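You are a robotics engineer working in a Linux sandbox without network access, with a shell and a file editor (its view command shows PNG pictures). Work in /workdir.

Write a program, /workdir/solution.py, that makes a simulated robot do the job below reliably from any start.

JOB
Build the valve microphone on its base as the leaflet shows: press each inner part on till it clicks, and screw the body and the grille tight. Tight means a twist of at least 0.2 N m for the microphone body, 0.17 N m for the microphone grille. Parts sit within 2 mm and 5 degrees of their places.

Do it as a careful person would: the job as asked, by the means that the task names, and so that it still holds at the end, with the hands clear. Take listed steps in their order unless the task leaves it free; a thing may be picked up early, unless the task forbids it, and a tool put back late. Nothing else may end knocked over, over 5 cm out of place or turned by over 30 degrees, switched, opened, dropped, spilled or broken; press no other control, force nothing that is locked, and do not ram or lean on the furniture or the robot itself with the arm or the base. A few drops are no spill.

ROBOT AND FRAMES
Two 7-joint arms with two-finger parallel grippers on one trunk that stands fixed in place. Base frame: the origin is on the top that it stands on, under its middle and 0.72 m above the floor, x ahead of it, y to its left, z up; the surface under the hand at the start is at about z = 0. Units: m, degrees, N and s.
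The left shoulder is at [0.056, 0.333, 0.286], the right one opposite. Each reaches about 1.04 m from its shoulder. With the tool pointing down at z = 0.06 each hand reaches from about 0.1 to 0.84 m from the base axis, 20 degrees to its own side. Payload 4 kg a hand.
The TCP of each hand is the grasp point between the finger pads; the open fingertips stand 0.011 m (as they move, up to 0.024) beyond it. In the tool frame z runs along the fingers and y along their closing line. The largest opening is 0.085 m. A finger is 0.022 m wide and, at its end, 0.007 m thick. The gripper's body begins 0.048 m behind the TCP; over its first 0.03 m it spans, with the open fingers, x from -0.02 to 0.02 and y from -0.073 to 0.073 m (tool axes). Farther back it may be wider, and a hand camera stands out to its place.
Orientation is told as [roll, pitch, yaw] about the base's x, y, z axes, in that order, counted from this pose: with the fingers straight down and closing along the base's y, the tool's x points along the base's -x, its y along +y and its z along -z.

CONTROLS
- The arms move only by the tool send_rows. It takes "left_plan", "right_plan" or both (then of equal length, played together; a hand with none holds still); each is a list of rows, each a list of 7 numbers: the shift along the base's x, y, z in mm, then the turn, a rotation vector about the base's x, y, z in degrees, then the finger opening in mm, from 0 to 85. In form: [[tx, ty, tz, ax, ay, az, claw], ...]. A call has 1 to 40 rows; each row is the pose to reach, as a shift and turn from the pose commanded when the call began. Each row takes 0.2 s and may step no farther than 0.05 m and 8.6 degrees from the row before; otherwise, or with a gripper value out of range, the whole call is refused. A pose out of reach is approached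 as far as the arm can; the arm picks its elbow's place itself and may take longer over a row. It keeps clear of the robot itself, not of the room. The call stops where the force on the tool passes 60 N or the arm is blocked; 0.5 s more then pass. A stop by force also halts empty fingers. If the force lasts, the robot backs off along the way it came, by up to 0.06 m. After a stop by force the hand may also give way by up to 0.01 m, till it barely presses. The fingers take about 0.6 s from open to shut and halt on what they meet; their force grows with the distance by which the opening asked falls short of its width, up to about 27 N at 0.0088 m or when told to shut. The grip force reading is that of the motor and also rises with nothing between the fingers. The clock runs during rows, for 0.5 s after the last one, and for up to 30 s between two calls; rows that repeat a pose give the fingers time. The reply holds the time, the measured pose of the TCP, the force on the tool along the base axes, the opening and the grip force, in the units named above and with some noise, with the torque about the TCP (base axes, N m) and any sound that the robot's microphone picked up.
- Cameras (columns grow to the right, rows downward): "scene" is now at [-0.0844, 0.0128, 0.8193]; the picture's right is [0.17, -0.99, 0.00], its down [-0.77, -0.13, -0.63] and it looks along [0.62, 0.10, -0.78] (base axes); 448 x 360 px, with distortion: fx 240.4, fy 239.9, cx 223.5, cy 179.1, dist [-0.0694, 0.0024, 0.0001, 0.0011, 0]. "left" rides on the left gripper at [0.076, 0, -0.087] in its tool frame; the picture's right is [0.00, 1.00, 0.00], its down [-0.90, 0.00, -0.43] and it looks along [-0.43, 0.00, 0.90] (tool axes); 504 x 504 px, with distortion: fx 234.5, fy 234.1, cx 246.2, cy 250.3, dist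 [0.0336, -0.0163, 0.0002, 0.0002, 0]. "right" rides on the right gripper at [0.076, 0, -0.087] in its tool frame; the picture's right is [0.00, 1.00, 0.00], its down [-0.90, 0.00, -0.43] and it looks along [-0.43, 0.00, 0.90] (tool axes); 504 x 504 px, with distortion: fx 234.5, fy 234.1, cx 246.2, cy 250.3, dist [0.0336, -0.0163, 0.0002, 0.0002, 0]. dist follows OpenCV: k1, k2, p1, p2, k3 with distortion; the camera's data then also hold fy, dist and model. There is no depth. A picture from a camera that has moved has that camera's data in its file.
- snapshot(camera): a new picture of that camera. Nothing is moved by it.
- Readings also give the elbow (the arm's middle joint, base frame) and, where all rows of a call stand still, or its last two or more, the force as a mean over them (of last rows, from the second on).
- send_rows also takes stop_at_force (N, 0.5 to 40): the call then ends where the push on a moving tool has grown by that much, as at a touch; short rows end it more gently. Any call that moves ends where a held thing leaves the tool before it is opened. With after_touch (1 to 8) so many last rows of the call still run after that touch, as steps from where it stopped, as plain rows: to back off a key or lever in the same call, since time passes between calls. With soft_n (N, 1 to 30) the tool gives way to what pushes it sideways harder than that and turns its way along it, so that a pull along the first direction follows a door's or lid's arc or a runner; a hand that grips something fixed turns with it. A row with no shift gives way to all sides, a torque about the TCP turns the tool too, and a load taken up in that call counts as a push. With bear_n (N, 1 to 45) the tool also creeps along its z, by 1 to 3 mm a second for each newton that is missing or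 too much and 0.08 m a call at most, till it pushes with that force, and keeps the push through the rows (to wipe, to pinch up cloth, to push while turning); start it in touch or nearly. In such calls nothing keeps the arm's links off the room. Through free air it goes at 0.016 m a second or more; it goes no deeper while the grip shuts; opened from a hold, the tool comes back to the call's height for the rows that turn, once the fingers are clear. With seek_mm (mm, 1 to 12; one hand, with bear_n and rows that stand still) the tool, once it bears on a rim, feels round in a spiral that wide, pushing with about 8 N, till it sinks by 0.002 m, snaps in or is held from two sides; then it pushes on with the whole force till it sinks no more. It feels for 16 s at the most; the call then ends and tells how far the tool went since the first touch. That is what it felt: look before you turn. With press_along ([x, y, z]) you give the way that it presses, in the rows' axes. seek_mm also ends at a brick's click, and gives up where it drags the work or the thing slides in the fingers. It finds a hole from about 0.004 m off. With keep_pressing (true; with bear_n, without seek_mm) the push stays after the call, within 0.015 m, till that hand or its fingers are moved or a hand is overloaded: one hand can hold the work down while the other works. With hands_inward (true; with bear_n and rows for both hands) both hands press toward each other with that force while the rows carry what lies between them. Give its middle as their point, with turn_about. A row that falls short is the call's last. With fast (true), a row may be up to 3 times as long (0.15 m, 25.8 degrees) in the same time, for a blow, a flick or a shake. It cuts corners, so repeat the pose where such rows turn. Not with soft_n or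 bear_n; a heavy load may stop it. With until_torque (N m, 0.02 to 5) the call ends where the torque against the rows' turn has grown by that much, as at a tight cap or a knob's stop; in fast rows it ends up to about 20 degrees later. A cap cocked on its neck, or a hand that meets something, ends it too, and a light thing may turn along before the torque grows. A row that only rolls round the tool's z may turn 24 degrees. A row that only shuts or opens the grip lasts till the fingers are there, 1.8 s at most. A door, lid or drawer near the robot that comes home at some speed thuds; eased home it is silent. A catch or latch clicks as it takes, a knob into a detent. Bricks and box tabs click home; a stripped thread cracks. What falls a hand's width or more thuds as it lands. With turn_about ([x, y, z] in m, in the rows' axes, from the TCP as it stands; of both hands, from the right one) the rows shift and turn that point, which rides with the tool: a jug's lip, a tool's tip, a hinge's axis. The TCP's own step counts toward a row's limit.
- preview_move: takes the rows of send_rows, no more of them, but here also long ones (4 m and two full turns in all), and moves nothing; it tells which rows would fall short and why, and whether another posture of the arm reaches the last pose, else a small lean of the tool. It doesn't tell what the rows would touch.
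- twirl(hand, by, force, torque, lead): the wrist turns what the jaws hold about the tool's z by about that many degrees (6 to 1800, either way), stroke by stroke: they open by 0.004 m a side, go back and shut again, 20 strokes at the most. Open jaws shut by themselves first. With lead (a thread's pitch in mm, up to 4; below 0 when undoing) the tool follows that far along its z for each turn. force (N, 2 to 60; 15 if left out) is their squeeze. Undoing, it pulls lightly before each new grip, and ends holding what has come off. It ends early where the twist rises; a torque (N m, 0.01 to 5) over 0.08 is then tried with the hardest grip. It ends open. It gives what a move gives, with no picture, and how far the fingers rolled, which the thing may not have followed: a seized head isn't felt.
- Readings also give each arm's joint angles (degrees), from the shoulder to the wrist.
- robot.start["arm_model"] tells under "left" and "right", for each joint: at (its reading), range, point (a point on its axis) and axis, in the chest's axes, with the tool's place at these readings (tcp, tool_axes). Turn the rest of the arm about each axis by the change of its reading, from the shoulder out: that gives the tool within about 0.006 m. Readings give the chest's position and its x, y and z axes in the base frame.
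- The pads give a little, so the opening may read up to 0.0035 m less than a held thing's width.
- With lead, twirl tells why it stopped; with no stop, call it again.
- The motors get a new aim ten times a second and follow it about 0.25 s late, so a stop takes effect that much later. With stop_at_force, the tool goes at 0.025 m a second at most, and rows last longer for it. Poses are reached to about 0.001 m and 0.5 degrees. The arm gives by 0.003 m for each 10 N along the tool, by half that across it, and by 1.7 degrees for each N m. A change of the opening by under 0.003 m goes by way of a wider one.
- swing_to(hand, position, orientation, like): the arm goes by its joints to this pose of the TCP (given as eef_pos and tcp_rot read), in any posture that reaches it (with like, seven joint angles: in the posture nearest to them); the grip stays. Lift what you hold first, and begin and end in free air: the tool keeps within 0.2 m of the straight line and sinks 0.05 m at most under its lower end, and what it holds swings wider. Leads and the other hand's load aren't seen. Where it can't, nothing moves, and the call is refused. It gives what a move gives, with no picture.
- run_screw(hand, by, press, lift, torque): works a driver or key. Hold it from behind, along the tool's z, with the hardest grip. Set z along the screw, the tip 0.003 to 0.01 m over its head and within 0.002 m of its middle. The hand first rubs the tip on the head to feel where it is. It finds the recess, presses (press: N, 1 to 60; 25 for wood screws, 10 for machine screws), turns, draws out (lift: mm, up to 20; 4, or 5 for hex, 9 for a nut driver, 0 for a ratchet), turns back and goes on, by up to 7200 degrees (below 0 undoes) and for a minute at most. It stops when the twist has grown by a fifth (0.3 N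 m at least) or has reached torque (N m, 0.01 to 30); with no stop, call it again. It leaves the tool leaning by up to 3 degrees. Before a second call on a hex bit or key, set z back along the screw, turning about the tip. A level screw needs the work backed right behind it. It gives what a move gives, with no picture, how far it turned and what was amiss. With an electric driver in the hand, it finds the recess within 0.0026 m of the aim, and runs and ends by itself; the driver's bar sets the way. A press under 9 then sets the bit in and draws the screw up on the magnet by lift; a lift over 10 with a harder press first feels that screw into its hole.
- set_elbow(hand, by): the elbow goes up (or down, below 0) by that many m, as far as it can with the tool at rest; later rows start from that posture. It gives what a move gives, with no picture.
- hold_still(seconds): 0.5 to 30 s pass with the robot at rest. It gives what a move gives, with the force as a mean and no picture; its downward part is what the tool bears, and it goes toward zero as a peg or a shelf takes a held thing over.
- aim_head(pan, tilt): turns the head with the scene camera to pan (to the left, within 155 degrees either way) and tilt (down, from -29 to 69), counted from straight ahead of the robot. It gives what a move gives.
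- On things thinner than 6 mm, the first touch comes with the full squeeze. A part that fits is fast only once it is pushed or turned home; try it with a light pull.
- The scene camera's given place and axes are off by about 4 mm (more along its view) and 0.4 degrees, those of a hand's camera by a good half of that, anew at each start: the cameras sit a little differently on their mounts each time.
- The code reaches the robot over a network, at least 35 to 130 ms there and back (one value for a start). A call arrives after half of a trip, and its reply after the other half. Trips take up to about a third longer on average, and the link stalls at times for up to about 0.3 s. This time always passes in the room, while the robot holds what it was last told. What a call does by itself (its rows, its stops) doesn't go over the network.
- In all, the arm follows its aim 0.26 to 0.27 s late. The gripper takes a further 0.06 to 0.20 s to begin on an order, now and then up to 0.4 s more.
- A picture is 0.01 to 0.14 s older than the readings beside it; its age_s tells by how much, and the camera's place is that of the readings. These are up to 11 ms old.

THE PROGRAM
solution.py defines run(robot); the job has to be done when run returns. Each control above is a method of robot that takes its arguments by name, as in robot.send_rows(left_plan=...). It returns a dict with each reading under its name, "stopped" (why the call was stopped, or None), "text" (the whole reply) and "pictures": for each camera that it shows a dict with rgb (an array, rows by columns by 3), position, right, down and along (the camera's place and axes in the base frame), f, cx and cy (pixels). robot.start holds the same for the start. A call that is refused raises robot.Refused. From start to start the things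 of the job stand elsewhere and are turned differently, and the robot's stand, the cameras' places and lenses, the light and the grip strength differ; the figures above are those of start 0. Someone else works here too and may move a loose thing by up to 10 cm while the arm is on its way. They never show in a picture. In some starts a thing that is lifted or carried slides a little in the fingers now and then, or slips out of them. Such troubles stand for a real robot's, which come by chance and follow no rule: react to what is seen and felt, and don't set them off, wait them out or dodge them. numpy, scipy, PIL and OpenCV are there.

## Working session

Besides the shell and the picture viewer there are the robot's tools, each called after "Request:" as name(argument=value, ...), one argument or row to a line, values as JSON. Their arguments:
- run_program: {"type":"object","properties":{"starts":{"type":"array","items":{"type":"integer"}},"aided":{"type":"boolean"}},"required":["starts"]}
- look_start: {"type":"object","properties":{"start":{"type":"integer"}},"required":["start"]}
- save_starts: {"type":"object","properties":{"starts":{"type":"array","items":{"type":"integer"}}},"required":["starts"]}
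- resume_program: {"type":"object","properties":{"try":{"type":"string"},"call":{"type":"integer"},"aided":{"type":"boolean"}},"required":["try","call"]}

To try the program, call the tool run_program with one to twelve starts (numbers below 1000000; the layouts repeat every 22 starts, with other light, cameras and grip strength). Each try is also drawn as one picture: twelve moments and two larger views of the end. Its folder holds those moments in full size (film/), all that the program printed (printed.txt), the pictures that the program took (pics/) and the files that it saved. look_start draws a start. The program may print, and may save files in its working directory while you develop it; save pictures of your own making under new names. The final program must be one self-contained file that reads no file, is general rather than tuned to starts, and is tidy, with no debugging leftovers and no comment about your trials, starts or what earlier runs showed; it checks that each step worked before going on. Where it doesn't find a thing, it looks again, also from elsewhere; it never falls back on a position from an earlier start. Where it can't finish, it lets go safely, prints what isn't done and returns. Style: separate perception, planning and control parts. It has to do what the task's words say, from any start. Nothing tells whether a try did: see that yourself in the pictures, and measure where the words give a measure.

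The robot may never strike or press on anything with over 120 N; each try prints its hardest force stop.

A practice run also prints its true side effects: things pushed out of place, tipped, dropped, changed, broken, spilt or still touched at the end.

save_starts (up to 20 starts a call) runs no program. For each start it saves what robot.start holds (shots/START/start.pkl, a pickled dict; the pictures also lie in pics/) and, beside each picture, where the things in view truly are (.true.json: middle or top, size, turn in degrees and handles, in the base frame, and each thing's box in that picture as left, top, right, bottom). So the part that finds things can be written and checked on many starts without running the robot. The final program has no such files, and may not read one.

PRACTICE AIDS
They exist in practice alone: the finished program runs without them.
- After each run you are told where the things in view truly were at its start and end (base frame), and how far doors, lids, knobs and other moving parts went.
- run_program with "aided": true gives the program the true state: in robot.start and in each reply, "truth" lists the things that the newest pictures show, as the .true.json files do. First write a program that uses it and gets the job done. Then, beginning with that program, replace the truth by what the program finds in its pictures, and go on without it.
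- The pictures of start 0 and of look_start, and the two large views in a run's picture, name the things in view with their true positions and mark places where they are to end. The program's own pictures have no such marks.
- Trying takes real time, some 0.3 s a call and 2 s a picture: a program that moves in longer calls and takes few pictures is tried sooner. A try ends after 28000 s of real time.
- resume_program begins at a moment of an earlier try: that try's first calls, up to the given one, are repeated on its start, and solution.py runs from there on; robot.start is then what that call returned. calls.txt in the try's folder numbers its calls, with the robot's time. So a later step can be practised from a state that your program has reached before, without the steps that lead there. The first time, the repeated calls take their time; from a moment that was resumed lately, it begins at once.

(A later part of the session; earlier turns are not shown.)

```bash
cd /workdir; cat src/20_looks.py src/22_views.py
```

```text
# =====================================================================================
# Perception: what things look like
# =====================================================================================

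# A colour is the mean of log(R, G, B), log(R/G) and log(B/G), each less that of the table's mat.
# A material is a mixture of blobs: (weight, the three means, the three spreads), all in hundredths.
PALETTE = {
    "mat": [(85, -4, 0, 0, 20, 1.3, 1.3), (12, -55, 1, 0, 25, 2, 2), (3, -110, 1, 1, 30, 2.5, 2.5)],
    "wood": [(82, 10, 24, -28, 20, 2.5, 4), (18, -45, 27, -29, 36, 3, 5)],
    "paper": [(70, 22, 10, 1, 19, 2, 2), (30, -35, 9, -1, 32, 3, 3)],
    "dark": [(54, -158, 11, 6, 64, 18, 20), (46, -98, 7, 7, 23, 3, 3)],
    "slate": [(92, -75, 8, 8, 27, 2, 3), (8, -114, 6, 7, 41, 4, 4)],
    "blue": [(36, -68, -6, 29, 56, 6, 7), (27, -105, -19, 45, 51, 7, 8), (19, -83, 1, 9, 43, 7, 8),
             (17, -47, -29, 54, 17, 6, 4)],
    "white": [(40, 22, 7, 1, 27, 4, 4), (39, -52, 6, -5, 44, 6, 12), (21, -92, -8, -7, 37, 13, 28)],
    "green": [(52, -56, -11, -25, 38, 21, 17), (27, -71, -48, -40, 26, 12, 7), (11, -11, -1, -5, 25, 7, 6),
              (10, -157, -37, -44, 40, 23, 13)],
    "anode": [(65, -83, 6, -4, 36, 5, 4), (25, -90, 8, 7, 30, 4, 5), (10, -76, 14, -10, 49, 9, 13)],
    "steel": [(56, -18, 9, 7, 37, 3, 3), (38, -64, 7, 0, 43, 6, 7), (7, 56, 3, 11, 15, 3, 3)],
    "red": [(42, -42, 105, -10, 21, 6, 3), (29, -47, 76, -4, 33, 22, 4), (29, -131, 104, -16, 38, 21, 8)],
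    "beige": [(52, -52, 11, -12, 30, 5, 5), (28, 14, 12, -7, 27, 2, 3), (20, -106, 19, -25, 41, 4, 6)],
    "brass": [(53, -66, 24, -67, 33, 6, 19), (30, -102, 34, -89, 31, 6, 15), (18, -47, 15, -29, 40, 5, 10)],
    "orange": [(41, -45, 60, -79, 32, 4, 13), (29, -24, 53, -52, 24, 4, 11), (16, -115, 76, -111, 30, 10, 24),
               (14, -36, 42, -32, 47, 8, 10)],
    "mesh": [(81, -61, 3, -1, 30, 4, 3), (19, -56, 20, -16, 30, 6, 10)],
}
MATERIALS = list(PALETTE)
UNKNOWN = -1
COMMONNESS = np.array([{"mat": 0.7, "wood": 0.12, "paper": 0.05, "dark": 0.05}.get(name, 0.01)
                       for name in MATERIALS], np.float32)


def likelihoods(colours):
    """How likely these colours (3, rows, columns) are for each material."""
    result = np.zeros((len(MATERIALS),) + colours.shape[1:], np.float32)
    for plane, blobs in zip(result, PALETTE.values()):
        for blob in np.array(blobs, np.float32) / 100:
            square = np.sum(((colours - blob[1:4, None, None]) / blob[4:, None, None]) ** 2, axis=0)
            plane += blob[0] / blob[4:].prod() * np.exp(-0.5 * np.minimum(square, 80))
    return result + 0.05


class Lathe:
    """A turned solid. Its outline runs outward, up and inward through (radius mm, height mm, material)."""

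    def __init__(self, *outline, at=Pose(np.zeros(3), np.eye(3))):
        self.at = at
        self.corners = np.array([corner[:2] for corner in outline], float) / 1000
        self.materials = np.array([MATERIALS.index(c[2]) if len(c) > 2 else UNKNOWN for c in outline[1:]])
        self.spans = np.diff(self.corners, axis=0)
        self.normals = unit(self.spans[:, ::-1] * [1, -1])

    def lowest(self, poses):
        """The height of its lowest point when its part has these poses."""
        frames = poses @ self.at
        rise = frames.axis[..., 2:]
        heights = rise * self.corners[:, 1] - np.sqrt(np.maximum(1 - rise ** 2, 0.0)) * self.corners[:, 0]
        return frames.p[..., 2] + heights.min(axis=-1)

    def cast(self, eye, rays):
        """How far each ray goes till it meets the solid, and the material that it meets."""
        o, d = self.at.to_local(eye), (rays @ self.at.R)[:, None]
        (r0, z0), (dr, dz) = self.corners[:-1].T, self.spans.T
        rise, slope = r0 * dz + (o[2] - z0) * dr, d[..., 2] * dr
        a = dz ** 2 * np.sum(d[..., :2] ** 2, axis=-1) - slope ** 2
        b = dz ** 2 * (d[..., :2] @ o[:2]) - rise * slope
        root = np.sqrt(np.maximum(b ** 2 - a * (dz ** 2 * (o[:2] @ o[:2]) - rise ** 2), 0.0))
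        t = np.stack([-b - root, -b + root]) / np.where(a == 0, 1e-30, a)
        r, z = np.hypot(o[0] + t * d[..., 0], o[1] + t * d[..., 1]) - r0, o[2] + t * d[..., 2] - z0
        share = np.clip((r * dr + z * dz) / (dr ** 2 + dz ** 2), 0.0, 1.0)
        t = np.where(np.hypot(r - share * dr, z - share * dz) < 1e-5, t, np.inf).min(axis=0)
        return t.min(axis=1), self.materials[t.argmin(axis=1)]

    def edges(self, eye, spacing):
        """Points and directions along its rims and outlines as seen from the eye, hidden ones too."""
        o = self.at.to_local(eye)
        away, azimuth = np.hypot(o[0], o[1]) + 1e-9, np.degrees(np.arctan2(o[1], o[0]))
        # A face is turned to the eye where its normal's radial part * cos(angle from the eye) > limit.
        limit = (np.sum(self.normals * self.corners[:-1], axis=1) - self.normals[:, 1] * o[2]) / away
        known = self.materials != UNKNOWN
        points, directions = [], []
        for i, (r, z) in enumerate(self.corners[:-1]):
            if r > 0:
                angles = np.linspace(0.0, 360.0, int(2 * np.pi * r / spacing) + 4, endpoint=False)
                below, above = (self.normals[j, 0] * np.cos(np.radians(angles)) > limit[j] for j in (i - 1, i))
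                marked = (known[i - 1] and known[i] and self.materials[i - 1] != self.materials[i]
                          or self.normals[i - 1] @ self.normals[i] < 0.6)
                angles = azimuth + angles[(below != above) | (below & marked)]
                points.append(r * heading(angles) + z * UP)
                directions.append(heading(angles + 90))
            if abs(limit[i]) < self.normals[i, 0]:
                count = int(length(self.spans[i]) / spacing) + 1
                line = self.corners[i] + (np.arange(count)[:, None] + 0.5) / count * self.spans[i]
                for sign in (1, -1):
                    out = heading(azimuth + sign * np.degrees(np.arccos(limit[i] / self.normals[i, 0])))
                    points.append(line[:, :1] * out + line[:, 1:] * UP)
                    directions.append(np.tile(unit(self.spans[i] @ [out, UP]), (count, 1)))
        return self.at.to_world(np.concatenate(points)), np.concatenate(directions) @ self.at.R.T


SHAPES = {
    BASE: [Lathe((0, 0), (74.9, 0), (74.9, 11.2, "dark"), (45, 11.2, "slate"), (0, 11.2))],
    TRANSFORMER: [Lathe((0, 0), (14.8, 0, "dark"), (14.8, 14, "blue"), (14.8, 19, "white"), (14.8, 25.5, "blue"),
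                        (4.8, 25.5, "blue"), (4.8, 31.8, "white"), (0, 31.8, "white"))],
    CIRCUIT: [Lathe((0, 0), (9, 0, "white"), (9, 8.3, "white"), (20.5, 8.3, "green"), (20.5, 9.8, "green"),
                    (11.4, 9.8, "green"), (11.4, 19.7, "white"), (7.2, 19.7, "white"), (7.2, 9.8, "white"),
                    (0, 9.8, "green"))],
    VALVE: [Lathe((0, 0), (6, 0), (6, 17, "anode"), (9.2, 17, "anode"), (9.2, 17.6), (6.7, 17.6, "beige"),
                  (6.7, 39, "anode"), (9.2, 39, "anode"), (9.2, 43.8, "anode"), (9.7, 43.8), (9.7, 49.5),
                  (8.7, 51.5, "steel"), (0, 51.8, "steel"))],
    DAMPER: [Lathe((3.8, 12), (10.6, 12, "red"), (10.6, 0, "red"), (14.5, 0, "red"), (14.5, 13.6, "red"),
                   (3.8, 13.6, "red"), (3.8, 12, "red"))],
    BODY: [Lathe((22, 0), (26, 0, "beige"), (26, 103, "beige"), (22, 103, "beige"), (22, 113, "brass"),
                 (18, 113, "beige"), (18, 103, "beige"), (22, 103, "beige"), (22, 0, "beige"))],
    MOUNT: [Lathe((0, 0), (17.5, 0, "orange"), (17.5, 6, "orange"), (20.4, 6, "orange"), (20.4, 9.8, "orange"),
                  (9.5, 9.8, "orange"), (9.5, 21, "orange"), (5, 21, "orange"), (5, 11, "orange"),
                  (0, 11, "orange"))],
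    CAPSULE: [Lathe((0, 0), (6, 0, "steel"), (6, 16, "steel"), (0, 16, "steel")),
              Lathe((0, -6), (16.8, -6, "brass"), (16.8, 6, "brass"), (0, 6, "brass"),
                    at=Pose(0.031 * UP, turn([1.0, 0.0, 0.0], 90.0)))],
    GRILLE: [Lathe((0, 0), (25.9, 0, "mesh"), (25.9, 65, "mesh"), (23.9, 70.5, "mesh"), (14, 73, "steel"),
                   (0, 74, "steel"))],
}


@dataclass(frozen=True)
class Telltale:
    """What gives a part away in a picture."""
    materials: tuple
    least_blob: float       # a fainter blob of these materials is not worth a closer look
    usual_score: float      # what its shape scores where it is in plain view


TELLTALES = {       # those that are the least likely to be mistaken come first
    BASE: Telltale(("slate",), 0.16, 1.0),
    BODY: Telltale(("beige",), 0.36, 1.05),
    GRILLE: Telltale(("mesh", "steel"), 0.28, 0.95),
    DAMPER: Telltale(("red",), 0.42, 1.3),
    MOUNT: Telltale(("orange",), 0.38, 1.1),
    TRANSFORMER: Telltale(("blue",), 0.38, 1.0),
    CIRCUIT: Telltale(("green",), 0.29, 0.95),
    CAPSULE: Telltale(("brass",), 0.25, 0.95),
    VALVE: Telltale(("anode", "steel"), 0.27, 0.8),
}


def lowest(part, poses):
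    return np.min([lathe.lowest(poses) for lathe in SHAPES[part]], axis=0)


def cast(part, eye, rays):
    depths, materials = zip(*(lathe.cast(eye, rays) for lathe in SHAPES[part]))
    return np.min(depths, axis=0), np.choose(np.argmin(depths, axis=0), materials)


# =====================================================================================
# Perception: pictures
# =====================================================================================

CUBE = np.array(list(itertools.product((-1.0, 0.0, 1.0), repeat=3)))


def sample(image, pixels):
    """The image's values at pixels (..., 2); nothing outside of it."""
    flat = np.ascontiguousarray(pixels, np.float32).reshape(-1, pixels.shape[-2], 2)
    return cv2.remap(image, flat, None, cv2.INTER_LINEAR).reshape(pixels.shape[:-1] + image.shape[2:])


@dataclass
class Camera:
    """A pinhole camera; its frame's axes are the picture's right, down and along."""
    pose: Pose
    focal: np.ndarray
    centre: np.ndarray
    size: tuple

    def project(self, points):
        local = self.pose.to_local(points)
        return local[..., :2] / np.maximum(local[..., 2:], 1e-4) * self.focal + self.centre

    def on_table(self, pixels, height=0.0):
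        """Where the rays through these pixels come down to a height."""
        rays = np.c_[(pixels - self.centre) / self.focal, np.ones(len(pixels))] @ self.pose.R.T
        return self.pose.p + rays * (height - self.pose.p[2]) / np.minimum(rays[:, 2:], -1e-3)

    def silhouette(self, solids):
        """The pixels covered by convex solids, each given by its corners."""
        mask = np.zeros(self.size[::-1], np.uint8)
        for corners in solids:
            ahead = corners[self.pose.to_local(corners)[:, 2] > 0.005]
            if len(ahead):
                outline = cv2.convexHull(np.float32(self.project(ahead)))
                cv2.fillConvexPoly(mask, np.round(outline * 4).astype(np.int32), 1, shift=2)
        return mask > 0


def mat_colour(colours):
    """The colour of the table's grey-green mat among these colours (n, 3); None if it is scarce."""
    light, red, blue = colours.T
    likely = colours[(light > 4.1) & (np.abs(red + 0.015) < 0.095) & (np.abs(blue + 0.145) < 0.105)]
    if len(likely) < 200:
        return None
    counts, reds, blues = np.histogram2d(likely[:, 1], likely[:, 2], 20)
    i, j = np.unravel_index(ndimage.gaussian_filter(counts, 1.0).argmax(), counts.shape)
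    middle = np.array([0.0, reds[i:i + 2].mean(), blues[j:j + 2].mean()])
    return np.median(likely[length(likely[:, 1:] - middle[1:]) < 0.035], axis=0)


def edge_field(rgb):
    """For each pixel (cos 2a, sin 2a) of the edge's normal, scaled by its share of the strongest edge near."""
    opponents = np.float32([[1 / 3, 1, -0.35], [1 / 3, -1, -0.35], [1 / 3, 0, 0.7]])
    smooth = cv2.transform(cv2.GaussianBlur(rgb, (0, 0), 0.9), opponents.T)
    gx, gy = (cv2.Scharr(smooth, -1, *order, scale=1 / 32) for order in ((1, 0), (0, 1)))
    xx, yy, xy = (np.einsum("ijk,ijk->ij", a, b) for a, b in ((gx, gx), (gy, gy), (gx, gy)))
    strongest = cv2.GaussianBlur(cv2.dilate(xx + yy, np.ones((5, 5))), (0, 0), 1.0)
    return np.dstack([xx - yy, 2 * xy]) / (strongest + (1.0 + 0.012 * smooth[..., 0]) ** 2)[..., None]


class View:
    """A picture made ready for matching: its edges and, for each material, the evidence from -1 to 1."""

    def __init__(self, picture, side, pose, covers, mat_colours):
        """side and pose are the camera's; covers are solids whose pixels tell nothing;
        mat_colours are the mat's colours in this camera's pictures so far, and get this one's added."""
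        self.side = side
        self.camera = camera = Camera(pose, np.array([picture["f"], picture["fy"]]),
                                      np.array([picture["cx"], picture["cy"]]), picture["rgb"].shape[1::-1])
        lens = np.c_[np.diag(np.r_[camera.focal, 1.0])[:, :2], np.r_[camera.centre, 1.0]]
        maps = cv2.initUndistortRectifyMap(lens, np.array(picture["dist"], float), None, lens,
                                           camera.size, cv2.CV_32FC1)
        rgb = cv2.remap(np.float32(picture["rgb"]), *maps, cv2.INTER_CUBIC, borderMode=cv2.BORDER_REPLICATE)
        logs = np.log(np.maximum(cv2.GaussianBlur(rgb, (0, 0), 0.7), 0.0) + 8.0)
        colours = np.stack([logs.mean(axis=2), logs[..., 0] - logs[..., 1], logs[..., 2] - logs[..., 1]])

        self.open = np.pad(~camera.silhouette(covers)[2:-2, 2:-2], 2)
        own = mat_colour(colours[:, self.open].T[::7])
        mat_colours += [] if own is None else [own]
        mat = np.median(mat_colours or [(4.9, 0.0, -0.14)], axis=0)
        if own is not None and length(own[1:] - mat[1:]) < 0.03:
            mat = own
        chances = likelihoods(colours - np.float32(mat)[:, None, None])
        overall = np.tensordot(COMMONNESS, chances, 1) + 0.2
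        self.evidence = np.uint8(128.5 + 127 * self.open * (chances - overall) / (chances + overall))
        likeliest = np.argmax(COMMONNESS[:, None, None] * chances, axis=0)
        likeliest[(likeliest == MATERIALS.index("mat")) & (rgb[..., 0] > 248)] = MATERIALS.index("paper")
        self.labels = np.where(self.open & (overall > 0.5), likeliest, UNKNOWN).astype(np.int8)
        self.edges = edge_field(rgb) * self.open[..., None]

    def evidence_at(self, materials, pixels):
        """The evidence for one material at each pixel."""
        width, height = self.camera.size
        inside = np.clip(pixels, 0, (width - 1, height - 1))
        inside[..., 1] += materials * height
        return (sample(self.evidence.reshape(-1, width), inside) - np.float32(128)) / 127

    def where(self, *materials):
        return np.isin(self.labels, [MATERIALS.index(name) for name in materials])

    def sight(self, point):
        """From a point to the camera."""
        return self.camera.pose.p - point

    def at(self, image, points):
        """An image of this view at the pixels that show these points, or else at its border."""
        pixels = np.clip(self.camera.project(points) + 0.5, 0, np.array(self.camera.size) - 1).astype(int)
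        return image[pixels[..., 1], pixels[..., 0]]


# =====================================================================================
# Perception: matching shapes to pictures
# =====================================================================================


class Template:
    """Points on, around and along the edges of a part, as a view shows it in about this pose."""
    RAYS = 23

    def __init__(self, part, pose, view):
        eye, middle = pose.to_local(view.camera.pose.p), part.height / 2 * UP
        steps = np.linspace(-1.25, 1.25, self.RAYS) * part.size
        targets = middle + np.stack(grid(steps, steps), axis=-1) @ frame_along(middle - eye)[:, :2].T
        rays = unit(targets - eye)
        depth, materials = cast(part, eye, rays)
        if pose.tilt > 45:      # steel that does not face up mirrors the table
            materials[materials == MATERIALS.index("steel")] = UNKNOWN
        missed = np.isinf(depth)
        apart, nearest = ndimage.distance_transform_edt(missed.reshape(self.RAYS, -1), return_indices=True)
        materials = materials.reshape(self.RAYS, -1)[tuple(nearest)].ravel()
        inside, around = ~missed & (materials != UNKNOWN), missed & (apart.ravel() < 2.3)

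        rims, ways = map(np.concatenate, zip(*(lathe.edges(eye, part.size / 8) for lathe in SHAPES[part])))
        seen = cast(part, eye, unit(rims - eye))[0] > length(rims - eye) - 0.001
        rims, ahead = rims[seen], rims[seen] + 1e-4 * ways[seen]
        du, dv = unit(view.camera.project(pose.to_world(ahead)) - view.camera.project(pose.to_world(rims))).T
        normals = np.c_[dv ** 2 - du ** 2, -2 * du * dv]
        weights = 1 / (np.mean(np.maximum(normals @ normals.T, 0) ** 2, axis=1) + 0.1)      # rare directions count more

        self.view, self.count = view, len(rims)
        self.points = np.float32(np.concatenate([rims, eye + depth[inside, None] * rays[inside], targets[around]]))
        self.normals = np.float32(normals * weights[:, None] / weights.sum())
        self.materials = np.r_[materials[inside], materials[around]]
        self.weights = np.r_[np.full(inside.sum(), 0.45 / inside.sum()), np.full(around.sum(), -0.2 / around.sum())]

    def scores(self, poses):
        """How well the picture bears out each of these poses: about 1 for a match, under 0.4 for none."""
        camera = self.view.camera
        seen = camera.pose.inverse() @ poses
        local = np.float32(seen.R) @ self.points.T + np.float32(seen.p)[..., None]
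        depth = np.maximum(local[:, 2], 1e-4)
        pixels = np.stack([local[:, i] / depth * np.float32(camera.focal[i]) + np.float32(camera.centre[i])
                           for i in (0, 1)], axis=-1)
        edges = sample(self.view.edges, pixels[:, :self.count]).reshape(len(pixels), -1) @ self.normals.ravel()
        return edges + self.view.evidence_at(self.materials, pixels[:, self.count:]) @ self.weights


def climb(score, spreads, rounds, samples):
    """The numbers near zero that score best, found by moving and shrinking a cloud of tries."""
    random, mean, shape = np.random.default_rng(0), np.zeros(len(spreads)), np.eye(len(spreads))
    for _ in range(rounds):
        tries = mean + np.r_[0 * mean[None], random.normal(size=(samples, len(mean)))] @ shape.T
        best = tries[np.argsort(-score(tries * spreads))[:samples // 8]]
        scatter = (best - mean).T @ (best - mean) / len(best)
        shape = np.linalg.cholesky(0.85 * scatter + 0.15 * shape @ shape.T)
        mean = np.average(best, axis=0, weights=np.arange(len(best), 0, -1))
    return mean * spreads


def doubt(part, tilt):
    """What is taken off a match's score because the part is not likely to rest at this tilt."""
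    if part.height > 2.5 * part.radius:
        return np.interp(tilt, (0, 5, 25, 55, 75, 90, 105, 125, 160, 180),
                         (0.0, 0.08, 0.7, 0.7, 0.12, 0.0, 0.12, 0.7, 0.7, 0.2))
    return np.interp(tilt, (0, 5, 95, 120), (0.0, 0.04, 0.04, 0.2))


@dataclass
class Match:
    part: Part
    pose: Pose
    scores: np.ndarray      # one for each view

    @property
    def score(self):
        return float(np.mean(self.scores) - doubt(self.part, self.pose.tilt))

    @property
    def middle(self):
        return self.part.middle(self.pose)

    def overlaps(self, other):
        """Whether the two parts could not both be where they are seen."""
        return min(self.part.gap(self.pose, other.middle), other.part.gap(other.pose, self.middle)) < 0.003

    def stands_free(self, view):
        """Whether a view shows mostly the mat, a board or the base's plate around it."""
        hull = self.part.hull(self.pose)
        wide = view.camera.silhouette([hull + 0.5 * self.part.radius * unit(hull - self.middle)])
        around = wide & ~view.camera.silhouette([hull]) & view.open
        return view.where("mat", "wood", "slate")[around].sum() > 0.55 * around.sum()


def refine(part, pose, views, shift, lift=0.0, tilt=0.0, spin=0.0, rounds=8, samples=120):
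    """The best match near a pose. The part may shift level, lift, tilt and spin by about so much."""
    templates = [Template(part, pose, view) for view in views]
    middle = part.middle(pose)

    def moved(changes):
        R = pose.R @ Rotation.from_rotvec(changes[:, 3:], degrees=True).as_matrix()
        return Pose(middle + changes[:, :3] - R[..., 2] * part.height / 2, R)

    def score(changes):
        poses = moved(changes)
        total = np.mean([template.scores(poses) for template in templates], axis=0)
        if lift and part is not BASE:
            bottom = lowest(part, poses)
            total -= 40 * np.maximum(-0.001 - bottom, 0) + 4 * np.maximum(bottom - BOARD_TOP, 0)
            total -= doubt(part, angle_between(poses.axis, UP))
        return total

    spreads = np.array([shift, shift, lift, tilt, tilt, 0.0 if part.round else spin])
    free = np.eye(6)[spreads > 0]
    best = moved(climb(lambda x: score(x @ free), free @ spreads, rounds, samples)[None] @ free)
    return Match(part, best[0], np.array([t.scores(best)[0] for t in templates]) / TELLTALES[part].usual_score)


def resting(part, R, middle, view, floor=0.0):
    """The part turned by R, resting on a floor, with its middle on the view's line to this point."""
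    height = floor - lowest(part, Pose(-R[:, 2] * part.height / 2, R))
    place = view.camera.on_table(view.camera.project(middle[None]), height)[0]
    return Pose(place - R[:, 2] * part.height / 2, R)


def match_upright(part, middle, views, reach):
    """The best match with the part standing on the mat or a board, its middle within reach of this one."""
    floors = (0.0,) if part is BASE else (0.0, BOARD_TOP)
    yaws = (0.0,) if part.round else (0.0, 45.0, 90.0, 135.0)
    matches = []
    for floor in floors:
        rough = [refine(part, resting(part, turn_z(yaw), middle, views[-1], floor), views, reach, spin=15, rounds=5)
                 for yaw in yaws]
        matches.append(refine(part, max(rough, key=lambda m: m.score).pose, views, 0.0015, spin=5))
    return max(matches, key=lambda m: m.score)


def match_any_way(part, middle, views, reach):
    """The best match with the part turned any way, its middle within reach of this one."""
    rings = ((0, 1), (25, 5), (55, 8), (90, 12), (125, 8), (155, 5), (180, 1))
    turns = [turn_z(360.0 * k / count) @ turn_y(float(tilt)) @ turn_z(spin)
             for tilt, count in rings if doubt(part, tilt) < 0.3
             for k in range(count) for spin in ((0.0,) if part.round else (0.0, 45.0, 90.0, 135.0))]
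    matches = [refine(part, resting(part, R, middle, views[-1], 0.002), views, reach, 0.003, rounds=4, samples=56)
               for R in turns]
    for keep, shift, angle in ((6, 0.003, 12), (3, 0.0015, 6), (1, 0.001, 3)):
        matches = [refine(part, match.pose, views, shift, shift, angle, 1.5 * angle)
                   for match in sorted(matches, key=lambda m: -m.score)[:keep]]
    return matches[0]


def best_match(part, middle, views, reach, good_enough=np.inf):
    """The best match near a point: an upright one, unless the part clearly leans or lies."""
    upright = match_upright(part, middle, views, reach)
    if part is BASE or upright.score >= good_enough:
        return upright
    turned = match_any_way(part, middle, views, reach)
    return turned if turned.pose.tilt > 5 and turned.score > upright.score else upright


def likely_places(part, view, table, hidden):
    """Points over the table where a view shows blobs of the part's size and colours, the best first."""
    cell = max(0.003, part.radius / 8)
    x, y = (np.arange(low, high, cell) for low, high in zip(table.min(axis=0), table.max(axis=0)))
    points = np.stack(grid(x, y, part.height / 2), axis=-1).reshape(len(x), len(y), 3)
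    colour = np.max([view.evidence[MATERIALS.index(name)] for name in TELLTALES[part].materials], axis=0)
    thing = view.open & view.camera.silhouette([table_points(table)]) & ~view.where("mat", "wood", "slate")
    value = (0.6 * np.maximum(colour / 127 - 1, 0) + 0.5 * thing) * ~hidden
    plan = sample(np.float32(value), view.camera.project(points))
    size = np.sqrt(part.radius * part.size) / cell
    blobs = cv2.GaussianBlur(plan, (0, 0), 0.5 * size) - cv2.GaussianBlur(plan, (0, 0), 1.5 * size)
    peaks = (blobs > TELLTALES[part].least_blob) & (blobs == ndimage.maximum_filter(blobs, int(2 * size)))
    found = points[peaks][np.argsort(-blobs[peaks])]
    return found[depth_within(table, found) > 0.0]


def depth_within(outline, points):
    """How far points lie inside a convex outline (n, 2) that runs anticlockwise."""
    inward = unit(np.roll(outline, -1, axis=0) - outline)[:, ::-1] * [-1, 1]
    return np.min(points[..., :2] @ inward.T - np.sum(outline * inward, axis=1), axis=-1)


def table_points(table, spacing=0.05):
    """Points all over the table's mat, its corners among them."""
    along, across = table[1] - table[0], table[3] - table[0]
    a, b = grid(*(np.linspace(0.0, 1.0, 2 + int(length(side) / spacing)) for side in (along, across)))
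    return np.c_[table[0] + a[:, None] * along + b[:, None] * across, np.zeros(len(a))]


def find_table(views):
    """The outline of the table's mat in the head camera's views; None if they show none."""
    corners = []
    for view in views:
        mat = cv2.morphologyEx(np.uint8(view.where("mat")), cv2.MORPH_OPEN, np.ones((5, 5)))
        _, pieces, statistics, _ = cv2.connectedComponentsWithStats(mat)
        large = 1 + np.flatnonzero(statistics[1:, cv2.CC_STAT_AREA] > 1500)
        corners += [view.camera.on_table(np.argwhere(np.isin(pieces, large))[:, ::-1])[:, :2]]
    corners = np.float32(np.concatenate(corners))
    if not len(corners):
        return None
    return np.float64(cv2.convexHull(cv2.boxPoints(cv2.minAreaRect(corners * 1000)))[:, 0]) / 1000


def leaflet_solids(pose):
    """The corners of the card, of the plate that it stands on and of its two props."""
    half, top = LEAFLET_WIDTH / 2, np.array([-LEAFLET_LEAN, 0.0, LEAFLET_HEIGHT])
    sides, rear = np.array([[0.0, -half, 0.0], [0.0, half, 0.0]]), np.array([-LEAFLET_DEPTH, 0.0, 0.0])
    props = [0.64 * side + [0 * top, 0.6 * top, 0.9 * rear] for side in sides]
    return [pose.to_world(solid) for solid in (np.r_[sides, sides + top], np.r_[sides, sides + rear], *props)]


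def match_leaflet(views, table):
    """The leaflet's pose, and the share of it that looks right in these views."""
    values = []
    for view in views:
        over_table = view.camera.silhouette([table_points(table)])
        value = np.select([view.where("paper"), view.where("mat", "wood"), over_table], [1.0, -1.0, 0.4], -0.4)
        values.append(np.float32(value * view.open))

    def pose(place):
        return Pose(np.r_[place[:2], 0.0] + heading(place[2]) * LEAFLET_LEAN / 2, turn_z(place[2]))

    def covered(place):
        solids = leaflet_solids(pose(place))
        return np.concatenate([value[view.camera.silhouette(solids)] for view, value in zip(views, values)])

    def improved(place, spreads, rounds):
        return place + climb(lambda changes: np.array([covered(place + change).sum() for change in changes]),
                             np.array(spreads), rounds, 40)

    middles = table_points(table, 0.04) + LEAFLET_HEIGHT / 3 * UP
    paper = sum(sample(cv2.blur(np.float32(view.where("paper")), (41, 41)), view.camera.project(middles))
                for view in views)
    places = [improved(np.r_[middles[paper.argmax(), :2], yaw], (0.04, 0.04, 12.0), 4) for yaw in range(0, 360, 30)]
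    places = [improved(place, (0.015, 0.015, 5.0), 8) for place in sorted(places, key=lambda p: -covered(p).sum())[:4]]
    best = max(places, key=lambda place: covered(place).sum())
    return pose(best), float(np.sum(covered(best) > 0) / max(np.sum(covered(best) != 0), 1))


def match_base(view, table, leaflet):
    """The base anywhere in a view; None if it shows none."""
    places = likely_places(BASE, view, table, view.camera.silhouette(leaflet_solids(leaflet)))
    matches = [match_upright(BASE, place, [view], 0.015) for place in places[:5]]
    return max((match for match in matches if match.score > 0.65), key=lambda match: match.score, default=None)


def base_from_size(view, place):
    """Where a view shows the base near a place, with its distance taken from its size in the picture."""
    along = unit(view.sight(place.p))
    rough = [refine(BASE, place.shifted(nearer * along), [view], 0.001, 0.002, rounds=5)
             for nearer in np.linspace(-0.012, 0.012, 7)]
    return refine(BASE, max(rough, key=lambda match: match.score).pose, [view], 0.0006, 0.002).pose.p


def fit_mount(views, places):
    """The correction of a camera's pose that brings the places where its views show the base together.

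    Also gives the base's place, and how far off the worst view remains.
    """
    rows, values = [], []
    for view, place in zip(views, places):
        R, sight = view.camera.pose.R, view.sight(place)
        weights = frame_along(sight).T * [[1.0], [1.0], [0.3]]
        rows.append(weights @ np.c_[-R, np.cross(sight, np.eye(3)) @ R, np.eye(3)[:, :2]])
        values.append(weights @ place)
    priors = np.eye(8)[:6] * 0.00015 / np.array([0.002, 0.002, 0.0045, 0.0035, 0.0035, 0.0035])[:, None]
    A, b = np.concatenate(rows + [priors]), np.concatenate(values + [np.zeros(6)])
    x = np.linalg.lstsq(A, b, rcond=None)[0]
    return Pose(x[:3], Rotation.from_rotvec(x[3:6]).as_matrix()), np.r_[x[6:], 0.0], np.abs(A @ x - b).max()
```

```bash
cd /workdir; cat src/24_sight.py src/40_control.py
```

```text
# =====================================================================================
# Perception: keeping track of things
# =====================================================================================

GONE, LIKELY, FOUND, SURE = 0.27, 0.52, 0.62, 0.85      # match scores
SEARCH_RANGE = 0.58         # farther than this, the small parts may be overlooked


@dataclass(eq=False)
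class Hint:
    """A place where one view seems to show a missing part."""
    match: Match
    view: View


def rod_solids(rods):
    return [(np.linspace(start, end, 6)[:, None] + 1.1 * radius * unit(CUBE)).reshape(-1, 3)
            for start, end, radius in rods]


class Sight:
    """Keeps the world up to date from the pictures that it is given."""

    def __init__(self, world):
        self.world = world
        self.mounts = {side: standing(np.zeros(3)) for side in SIDES}
        self.mat_colours = {camera: [] for camera in (*SIDES, "scene")}
        self.recent = deque(maxlen=8)       # the latest views from the hands
        self.hints, self.refuted = [], []
        self.doubtful = {}                  # the parts that were found with a poor match -> that match
        self.last_seen = None               # where the part that was lost last had been
        self.cells = self.unsearched = None

    # ---- pictures

    @staticmethod
    def _axes(picture):
        return np.stack([unit(picture[name]) for name in ("right", "down", "along")], axis=1)

    def head_view(self, picture):
        pose = Pose(np.array(picture["position"], float), self._axes(picture))
        return View(picture, "scene", pose, rod_solids(robot_rods(SIDES)), self.mat_colours["scene"])

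    def hand_view(self, picture, side, tcp, opening):
        axes = self._axes(picture)
        tool = Pose(tcp, axes @ CAMERA_AXES.T)
        pose = Pose(tcp + tool.R @ CAMERA_AT, axes) @ self.mounts[side]
        covers = [tool.to_world(solid) for solid in gripper_solids(opening)]
        self.recent.append(View(picture, side, pose, covers, self.mat_colours[side]))
        return self.recent[-1]

    # ---- the room and the cameras

    def read_room(self, views):
        """Finds the table, the leaflet and the base in views from the head; True if all are there."""
        table = find_table(views)
        if table is None:
            return False
        leaflet, share = match_leaflet(views, table)
        if share < 0.8:
            return False
        self.world.table, self.world.leaflet = table, leaflet
        self.cells = table_points(table) + 0.02 * UP
        self.search_anew()
        return any(self.find_base(view) for view in views[::-1])

    def find_base(self, view):
        match = match_base(view, self.world.table, self.world.leaflet)
        if match is not None:
            self.world.places[BASE] = match.pose
        return match is not None

    def calibrate(self, views, places):
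        """Learns how a hand's camera sits from its views of the base; False if they do not agree."""
        correction, base, misfit = fit_mount(views, [base_from_size(*pair) for pair in zip(views, places)])
        if misfit > 0.001:
            return False
        side = views[0].side
        self.mounts[side] = self.mounts[side] @ correction
        self.world.places[BASE] = standing(base)
        for view in self.recent:
            if view.side == side:
                view.camera.pose = view.camera.pose @ correction
        return True

    # ---- parts whose place is known

    def lose(self, part, place):
        """Gives up a part's pose: it has to be searched for again, beginning at this place."""
        self.world.places.pop(part, None)
        if part in self.doubtful:
            self.refuted.append(self.doubtful.pop(part))
        self.last_seen = place
        self.unsearched[:] = True

    def shows(self, view, part, pose):
        """Whether nothing keeps a view from showing a part in this pose."""
        middle, eye = part.middle(pose), view.camera.pose.p
        return (length(eye - middle) < SEARCH_RANGE and view.at(view.open, part.hull(pose)).mean() > 0.9
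                and Obstacles(self.world, view.side, without=(part,)).in_sight(eye, middle, 0.5 * part.radius))

    def check(self, view):
        """Whether a view shows all the loose parts near it in their places. Others are searched for."""
        gone = [(part, pose) for part, pose in self.world.places.items()
                if part is not BASE and length(view.sight(pose.p)) < 0.42 and self.shows(view, part, pose)
                and refine(part, pose, [view], 0.003, rounds=4).score < GONE]
        for part, pose in gone:
            self.lose(part, pose.p)
        if gone:
            self.search(view)
        return not gone

    def locate(self, part, views):
        """Finds out exactly how a part stands, leans or lies; False if it is not there."""
        match = best_match(part, part.middle(self.world.places[part]), views, 0.005)
        return self._settle(part, match, views[-1], match.score > FOUND and match.scores.min() > 0.4)

    def follow(self, part, view):
        """Shifts a part's place to where one view shows it; False if it is not there."""
        rough = refine(part, self.world.places[part], [view], 0.003, spin=4)
        match = refine(part, rough.pose, [view], 0.0008, spin=2)
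        return self._settle(part, match, view, match.score > (0.55 if part is BASE else 0.38))

    def _settle(self, part, match, view, good):
        if good:
            self.world.places[part] = match.pose
            self.doubtful.pop(part, None)
        else:
            self.lose(part, match.pose.p)
            self.search(view)
        return good

    # ---- missing parts

    def search_anew(self):
        self.unsearched, self.refuted = np.ones(len(self.cells), bool), []

    def search(self, view):
        """Looks for the missing parts in a view. A part is found once two views agree on it."""
        if BASE in self.world.missing and not self.find_base(view):
            return
        for hint in sorted(self.hints, key=lambda hint: -hint.match.score):
            match = hint.match
            if (hint in self.hints and angle_between(view.sight(match.middle), hint.view.sight(match.middle)) > 25
                    and self.shows(view, match.part, match.pose)):
                self._try_hint(hint, view)
        hidden = view.camera.silhouette(self._known_solids(view.side))
        for part in TELLTALES:
            if part in self.world.missing:
                self._gather_hints(part, view, hidden)
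        self.unsearched &= ~(view.at(view.open & ~hidden, self.cells) & (length(view.sight(self.cells)) < SEARCH_RANGE))

    def refute(self, hint):
        if hint in self.hints:
            self.hints.remove(hint)
            self.refuted.append(hint.match)

    def _known_solids(self, side):
        world = self.world
        parts = [part.hull(pose) for part, pose in world.places.items() if part not in (BASE, *self.doubtful)]
        stack = Part("stack", 0.03, world.stack_top).hull(world.places[BASE])
        card = [(solid[:, None] + 0.015 * CUBE).reshape(-1, 3) for solid in leaflet_solids(world.leaflet)]
        return parts + [stack] + card + rod_solids(robot_rods([OTHER[side]]))

    def _gather_hints(self, part, view, hidden):
        sure = [hint.match for hint in self.hints if hint.match.score > SURE]
        if any(match.part is part for match in sure):
            return
        tried = [match.middle for match in [hint.match for hint in self.hints] + self.refuted if match.part is part]
        hidden = hidden | view.camera.silhouette([match.part.hull(match.pose) for match in sure])
        for place in likely_places(part, view, self.world.table, hidden)[:4]:
            if length(view.sight(place)) > SEARCH_RANGE + 0.1:
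                continue
            new = all(length((place - middle)[:2]) > 0.02 for middle in tried)
            match = best_match(part, place, [view], 0.006 + part.height / 10, good_enough=0.75 if new else -np.inf)
            if match.score > SURE or new and match.score > LIKELY and match.stands_free(view):
                self.hints.append(Hint(match, view))
            if match.score > SURE:
                return

    def _try_hint(self, hint, view):
        part = hint.match.part
        match = best_match(part, hint.match.middle, [view, hint.view], 0.006, good_enough=SURE)
        rivals = [other for other in self.doubtful.values() if other.overlaps(match)]
        room = Obstacles(self.world, view.side, without=(BASE, *self.doubtful)).distance(match.middle)
        if match.score < max([FOUND] + [r.score for r in rivals]) or match.scores.min() < 0.48 or room < 0.003:
            return self.refute(hint)
        for rival in rivals:
            self.lose(rival.part, None)
        self.world.places[part] = match.pose
        if match.score < SURE:
            self.doubtful[part] = match
        self.hints = [other for other in self.hints if other.match.part is not part
                      and not (other.match.overlaps(match) and other.match.score < match.score)]

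    def least_searched(self):
        """The point on the table at which a look is most likely to turn up a missing part; None if none is."""
        cells = self.cells[self.unsearched]
        cells = cells[Obstacles(self.world, SIDES[0]).distance(cells) > 0.005]
        if not len(cells):
            return None
        centre, spread = (self.world.places[BASE].p, 0.3) if self.last_seen is None else (self.last_seen, 0.08)
        nearness = np.exp(-(length(cells[:, None] - cells) / 0.15) ** 2)
        best = cells[np.argmax(nearness @ np.exp(-length(cells - centre) / spread))]
        self.unsearched &= length(self.cells - best) > 0.06
        return best

    # ---- free room

    def seen_free(self, points):
        """Whether a recent view has shown the mat or a board right through these points."""
        flat = points.reshape(-1, 3)
        free = np.zeros(len(flat), bool)
        for view in self.recent:
            labels = view.at(view.labels, flat)
            free |= (labels == MATERIALS.index("mat")) | (labels == MATERIALS.index("wood")) & (flat[:, 2] > BOARD_TOP)
        return (free & (depth_within(self.world.table, flat) > 0)).reshape(points.shape[:-1])


# =====================================================================================
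# Control: the arms
# =====================================================================================

ROW_SHIFT, ROW_TURN = 0.04, 7.0     # the longest row in free air
SQUEEZE = 0.010                     # the opening asked falls short of a part's width by this


class Mishap(Exception):
    """A step did not go as planned. It may be tried again."""


class Refused(Mishap):
    """The robot has refused a call."""


class NoWay(Mishap):
    """An arm can't get to where it was to go."""


class Dropped(Mishap):
    """A part has left the fingers."""

    def __init__(self, part, place):
        super().__init__(f"the {part.name} slipped out of the fingers")
        self.place = place


class Hopeless(Exception):
    """The job can't be finished."""


class Rig:
    """The robot, its latest readings and all that it has heard."""

    def __init__(self, robot):
        self.robot, self.readings, self.sounds = robot, robot.start, []

    def call(self, control, **arguments):
        try:
            reply = getattr(self.robot, control)(**arguments)
        except self.robot.Refused as refusal:
            raise Refused(f"{control} was refused: {refusal}") from None
        self.readings = reply
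        self.sounds += [line for line in reply["text"].splitlines() if line.startswith("heard")]
        return reply

    def picture(self, camera):
        return self.robot.snapshot(camera=camera)["pictures"][camera]

    def heard(self, sound, since):
        return any(sound in line for line in self.sounds[since:])


def straight(start, goal, step=ROW_SHIFT):
    """Poses, one a row, along the straight line from start to goal."""
    spin = rotation_vector(goal.R @ start.R.T)
    count = int(max(length(goal.p - start.p) / step, length(spin) / ROW_TURN)) + 1
    share = np.linspace(0.0, 1.0, count + 1)[1:, None]
    return Pose(start.p + share * (goal.p - start.p),
                Rotation.from_rotvec(share * spin, degrees=True).as_matrix() @ start.R)


def swings(side, start, end):
    """Postures that cut the way from one posture to another into stretches without a wide bow or a dip."""
    points = forward(side, np.linspace(start, end, 9))[2].p
    bow = length(points - np.linspace(points[0], points[-1], 9)).max()
    if bow < 0.14 and points[:, 2].min() > points[[0, -1], 2].min() - 0.03:
        return [end]
    return swings(side, start, (start + end) / 2) + swings(side, (start + end) / 2, end)


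class Arm:
    def __init__(self, rig, side):
        self.rig, self.side = rig, side
        self.claw = WIDE_OPEN       # the opening asked
        self.part = None            # what it holds, and how
        self.grasp = None

    def reading(self, name):
        return np.array(self.rig.readings[f"{self.side}_{name}"], float)

    @property
    def pose(self):
        turned = Rotation.from_euler("xyz", self.reading("tcp_rot"), degrees=True).as_matrix()
        return Pose(self.reading("eef_pos"), turned @ TOOL_DOWN)

    @property
    def opening(self):
        return float(self.reading("opening"))

    @property
    def posture(self):
        return inverse(self.side, self.pose)[0]

    @property
    def load_pose(self):
        return self.pose @ self.grasp.hold.inverse()

    def balls(self):
        hand = hand_balls(max(self.opening, self.claw))
        return hand if self.part is None else np.concatenate([hand, load_balls(self.part, self.grasp.hold)])

    # ---- moves

    def command(self, control, **arguments):
        """Calls one of the robot's controls; tells why it stopped, if it did."""
        stopped = self.rig.call(control, **arguments)["stopped"]
        if self.part is not None and self.opening < self.grasp.width - 0.006:
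            part, self.part = self.part, None
            raise Dropped(part, self.pose.p * [1.0, 1.0, 0.0])
        return stopped

    def send(self, rows, **options):
        """Plays rows of shift (m) and turn."""
        plan = [[*map(float, row[:3] * 1000), *map(float, row[3:]), float(self.claw * 1000)] for row in rows]
        return self.command("send_rows", **{f"{self.side}_plan": plan}, **options)

    def stay(self, rows, **options):
        return self.send(np.zeros((rows, 6)), **options)

    def follow(self, poses, rest=1, **options):
        """Goes through the poses in as few calls as can be; tells why it stopped, if it did."""
        first = 0
        while first < len(poses.p):
            here, ahead = self.pose, poses[first:first + 40 - rest]
            rows = np.c_[ahead.p - here.p, rotation_vector(ahead.R @ here.R.T)]
            rows = rows[:np.argmax(np.r_[length(rows[:, 3:]), 180.0] > 150.0)]
            if not len(rows) or length(rows[0, :3]) > 0.049 or length(rows[0, 3:]) > 8.5:
                return "the hand fell short of its way"
            first += len(rows)
            stopped = self.send(np.concatenate([rows] + [rows[-1:]] * rest), **options)
            if stopped:
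                return stopped
        return None

    def move_to(self, goal, step=ROW_SHIFT):
        self._require(self.follow(straight(self.pose, goal, step)))

    def _require(self, stopped):
        if stopped:
            raise Mishap(f"the {self.side} arm was stopped: {stopped}")

    def steered(self, goal, point):
        """A pose that puts a point of the tool's frame where the goal does, sparing small turns.

        The joints' play makes a small turn cost more accuracy than it gains.
        """
        R = self.pose.R
        if length(rotation_vector(goal.R @ R.T)) > 0.9:
            return goal
        return Pose(goal.p + (goal.R - R) @ point, R)

    def feel_to(self, goal, step=0.002, force=3.0, point=np.zeros(3)):
        """Goes to a pose slowly; True if it touched something. A touch counts when it repeats."""
        since = len(self.rig.sounds)
        for attempt in range(5):
            before = self.pose
            if not self.follow(straight(before, self.steered(goal, point), step), stop_at_force=force):
                return False
            progress = (self.pose.p - before.p) @ unit(goal.p - before.p)
            if self.rig.sounds[since:] or attempt and progress < 0.0007:
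                break
            step = min(step, 0.002)
        return True

    def travel(self, path):
        """Follows a path of postures: by the joints, which keeps the elbow up, or else by rows."""
        for start, end in zip(path, path[1:]):
            for posture in swings(self.side, start, end):
                if not self.swing(posture):
                    rows = np.linspace(self.posture, posture, 2 + int(np.abs(posture - self.posture).sum() / 2.5))
                    self._require(self.follow(forward(self.side, rows[1:])[2]))
        if self.part is None and abs(self.opening - self.claw) > 0.004:
            self.stay(3)

    def swing(self, posture):
        """Goes to a posture by the joints; False if the robot refuses to."""
        tool = forward(self.side, posture)[2]
        orientation = Rotation.from_matrix(tool.R @ TOOL_DOWN).as_euler("xyz", degrees=True)
        try:
            self._require(self.command("swing_to", hand=self.side, position=tool.p.tolist(),
                                       orientation=orientation.tolist(), like=posture.tolist()))
        except Refused:
            return False
        return True

    # ---- the fingers

    def set_opening(self, width):
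        self.claw = float(np.clip(width, 0.0, WIDE_OPEN))
        self.stay(3)

    def grip(self, part, grasp):
        """Shuts the fingers; True if something as wide as the part is between them."""
        self.set_opening(grasp.width - SQUEEZE)
        if -0.004 < self.opening - grasp.width < 0.003:
            self.part, self.grasp = part, grasp
        return self.part is not None

    def release(self, width):
        self.part = None
        self.set_opening(width)
```

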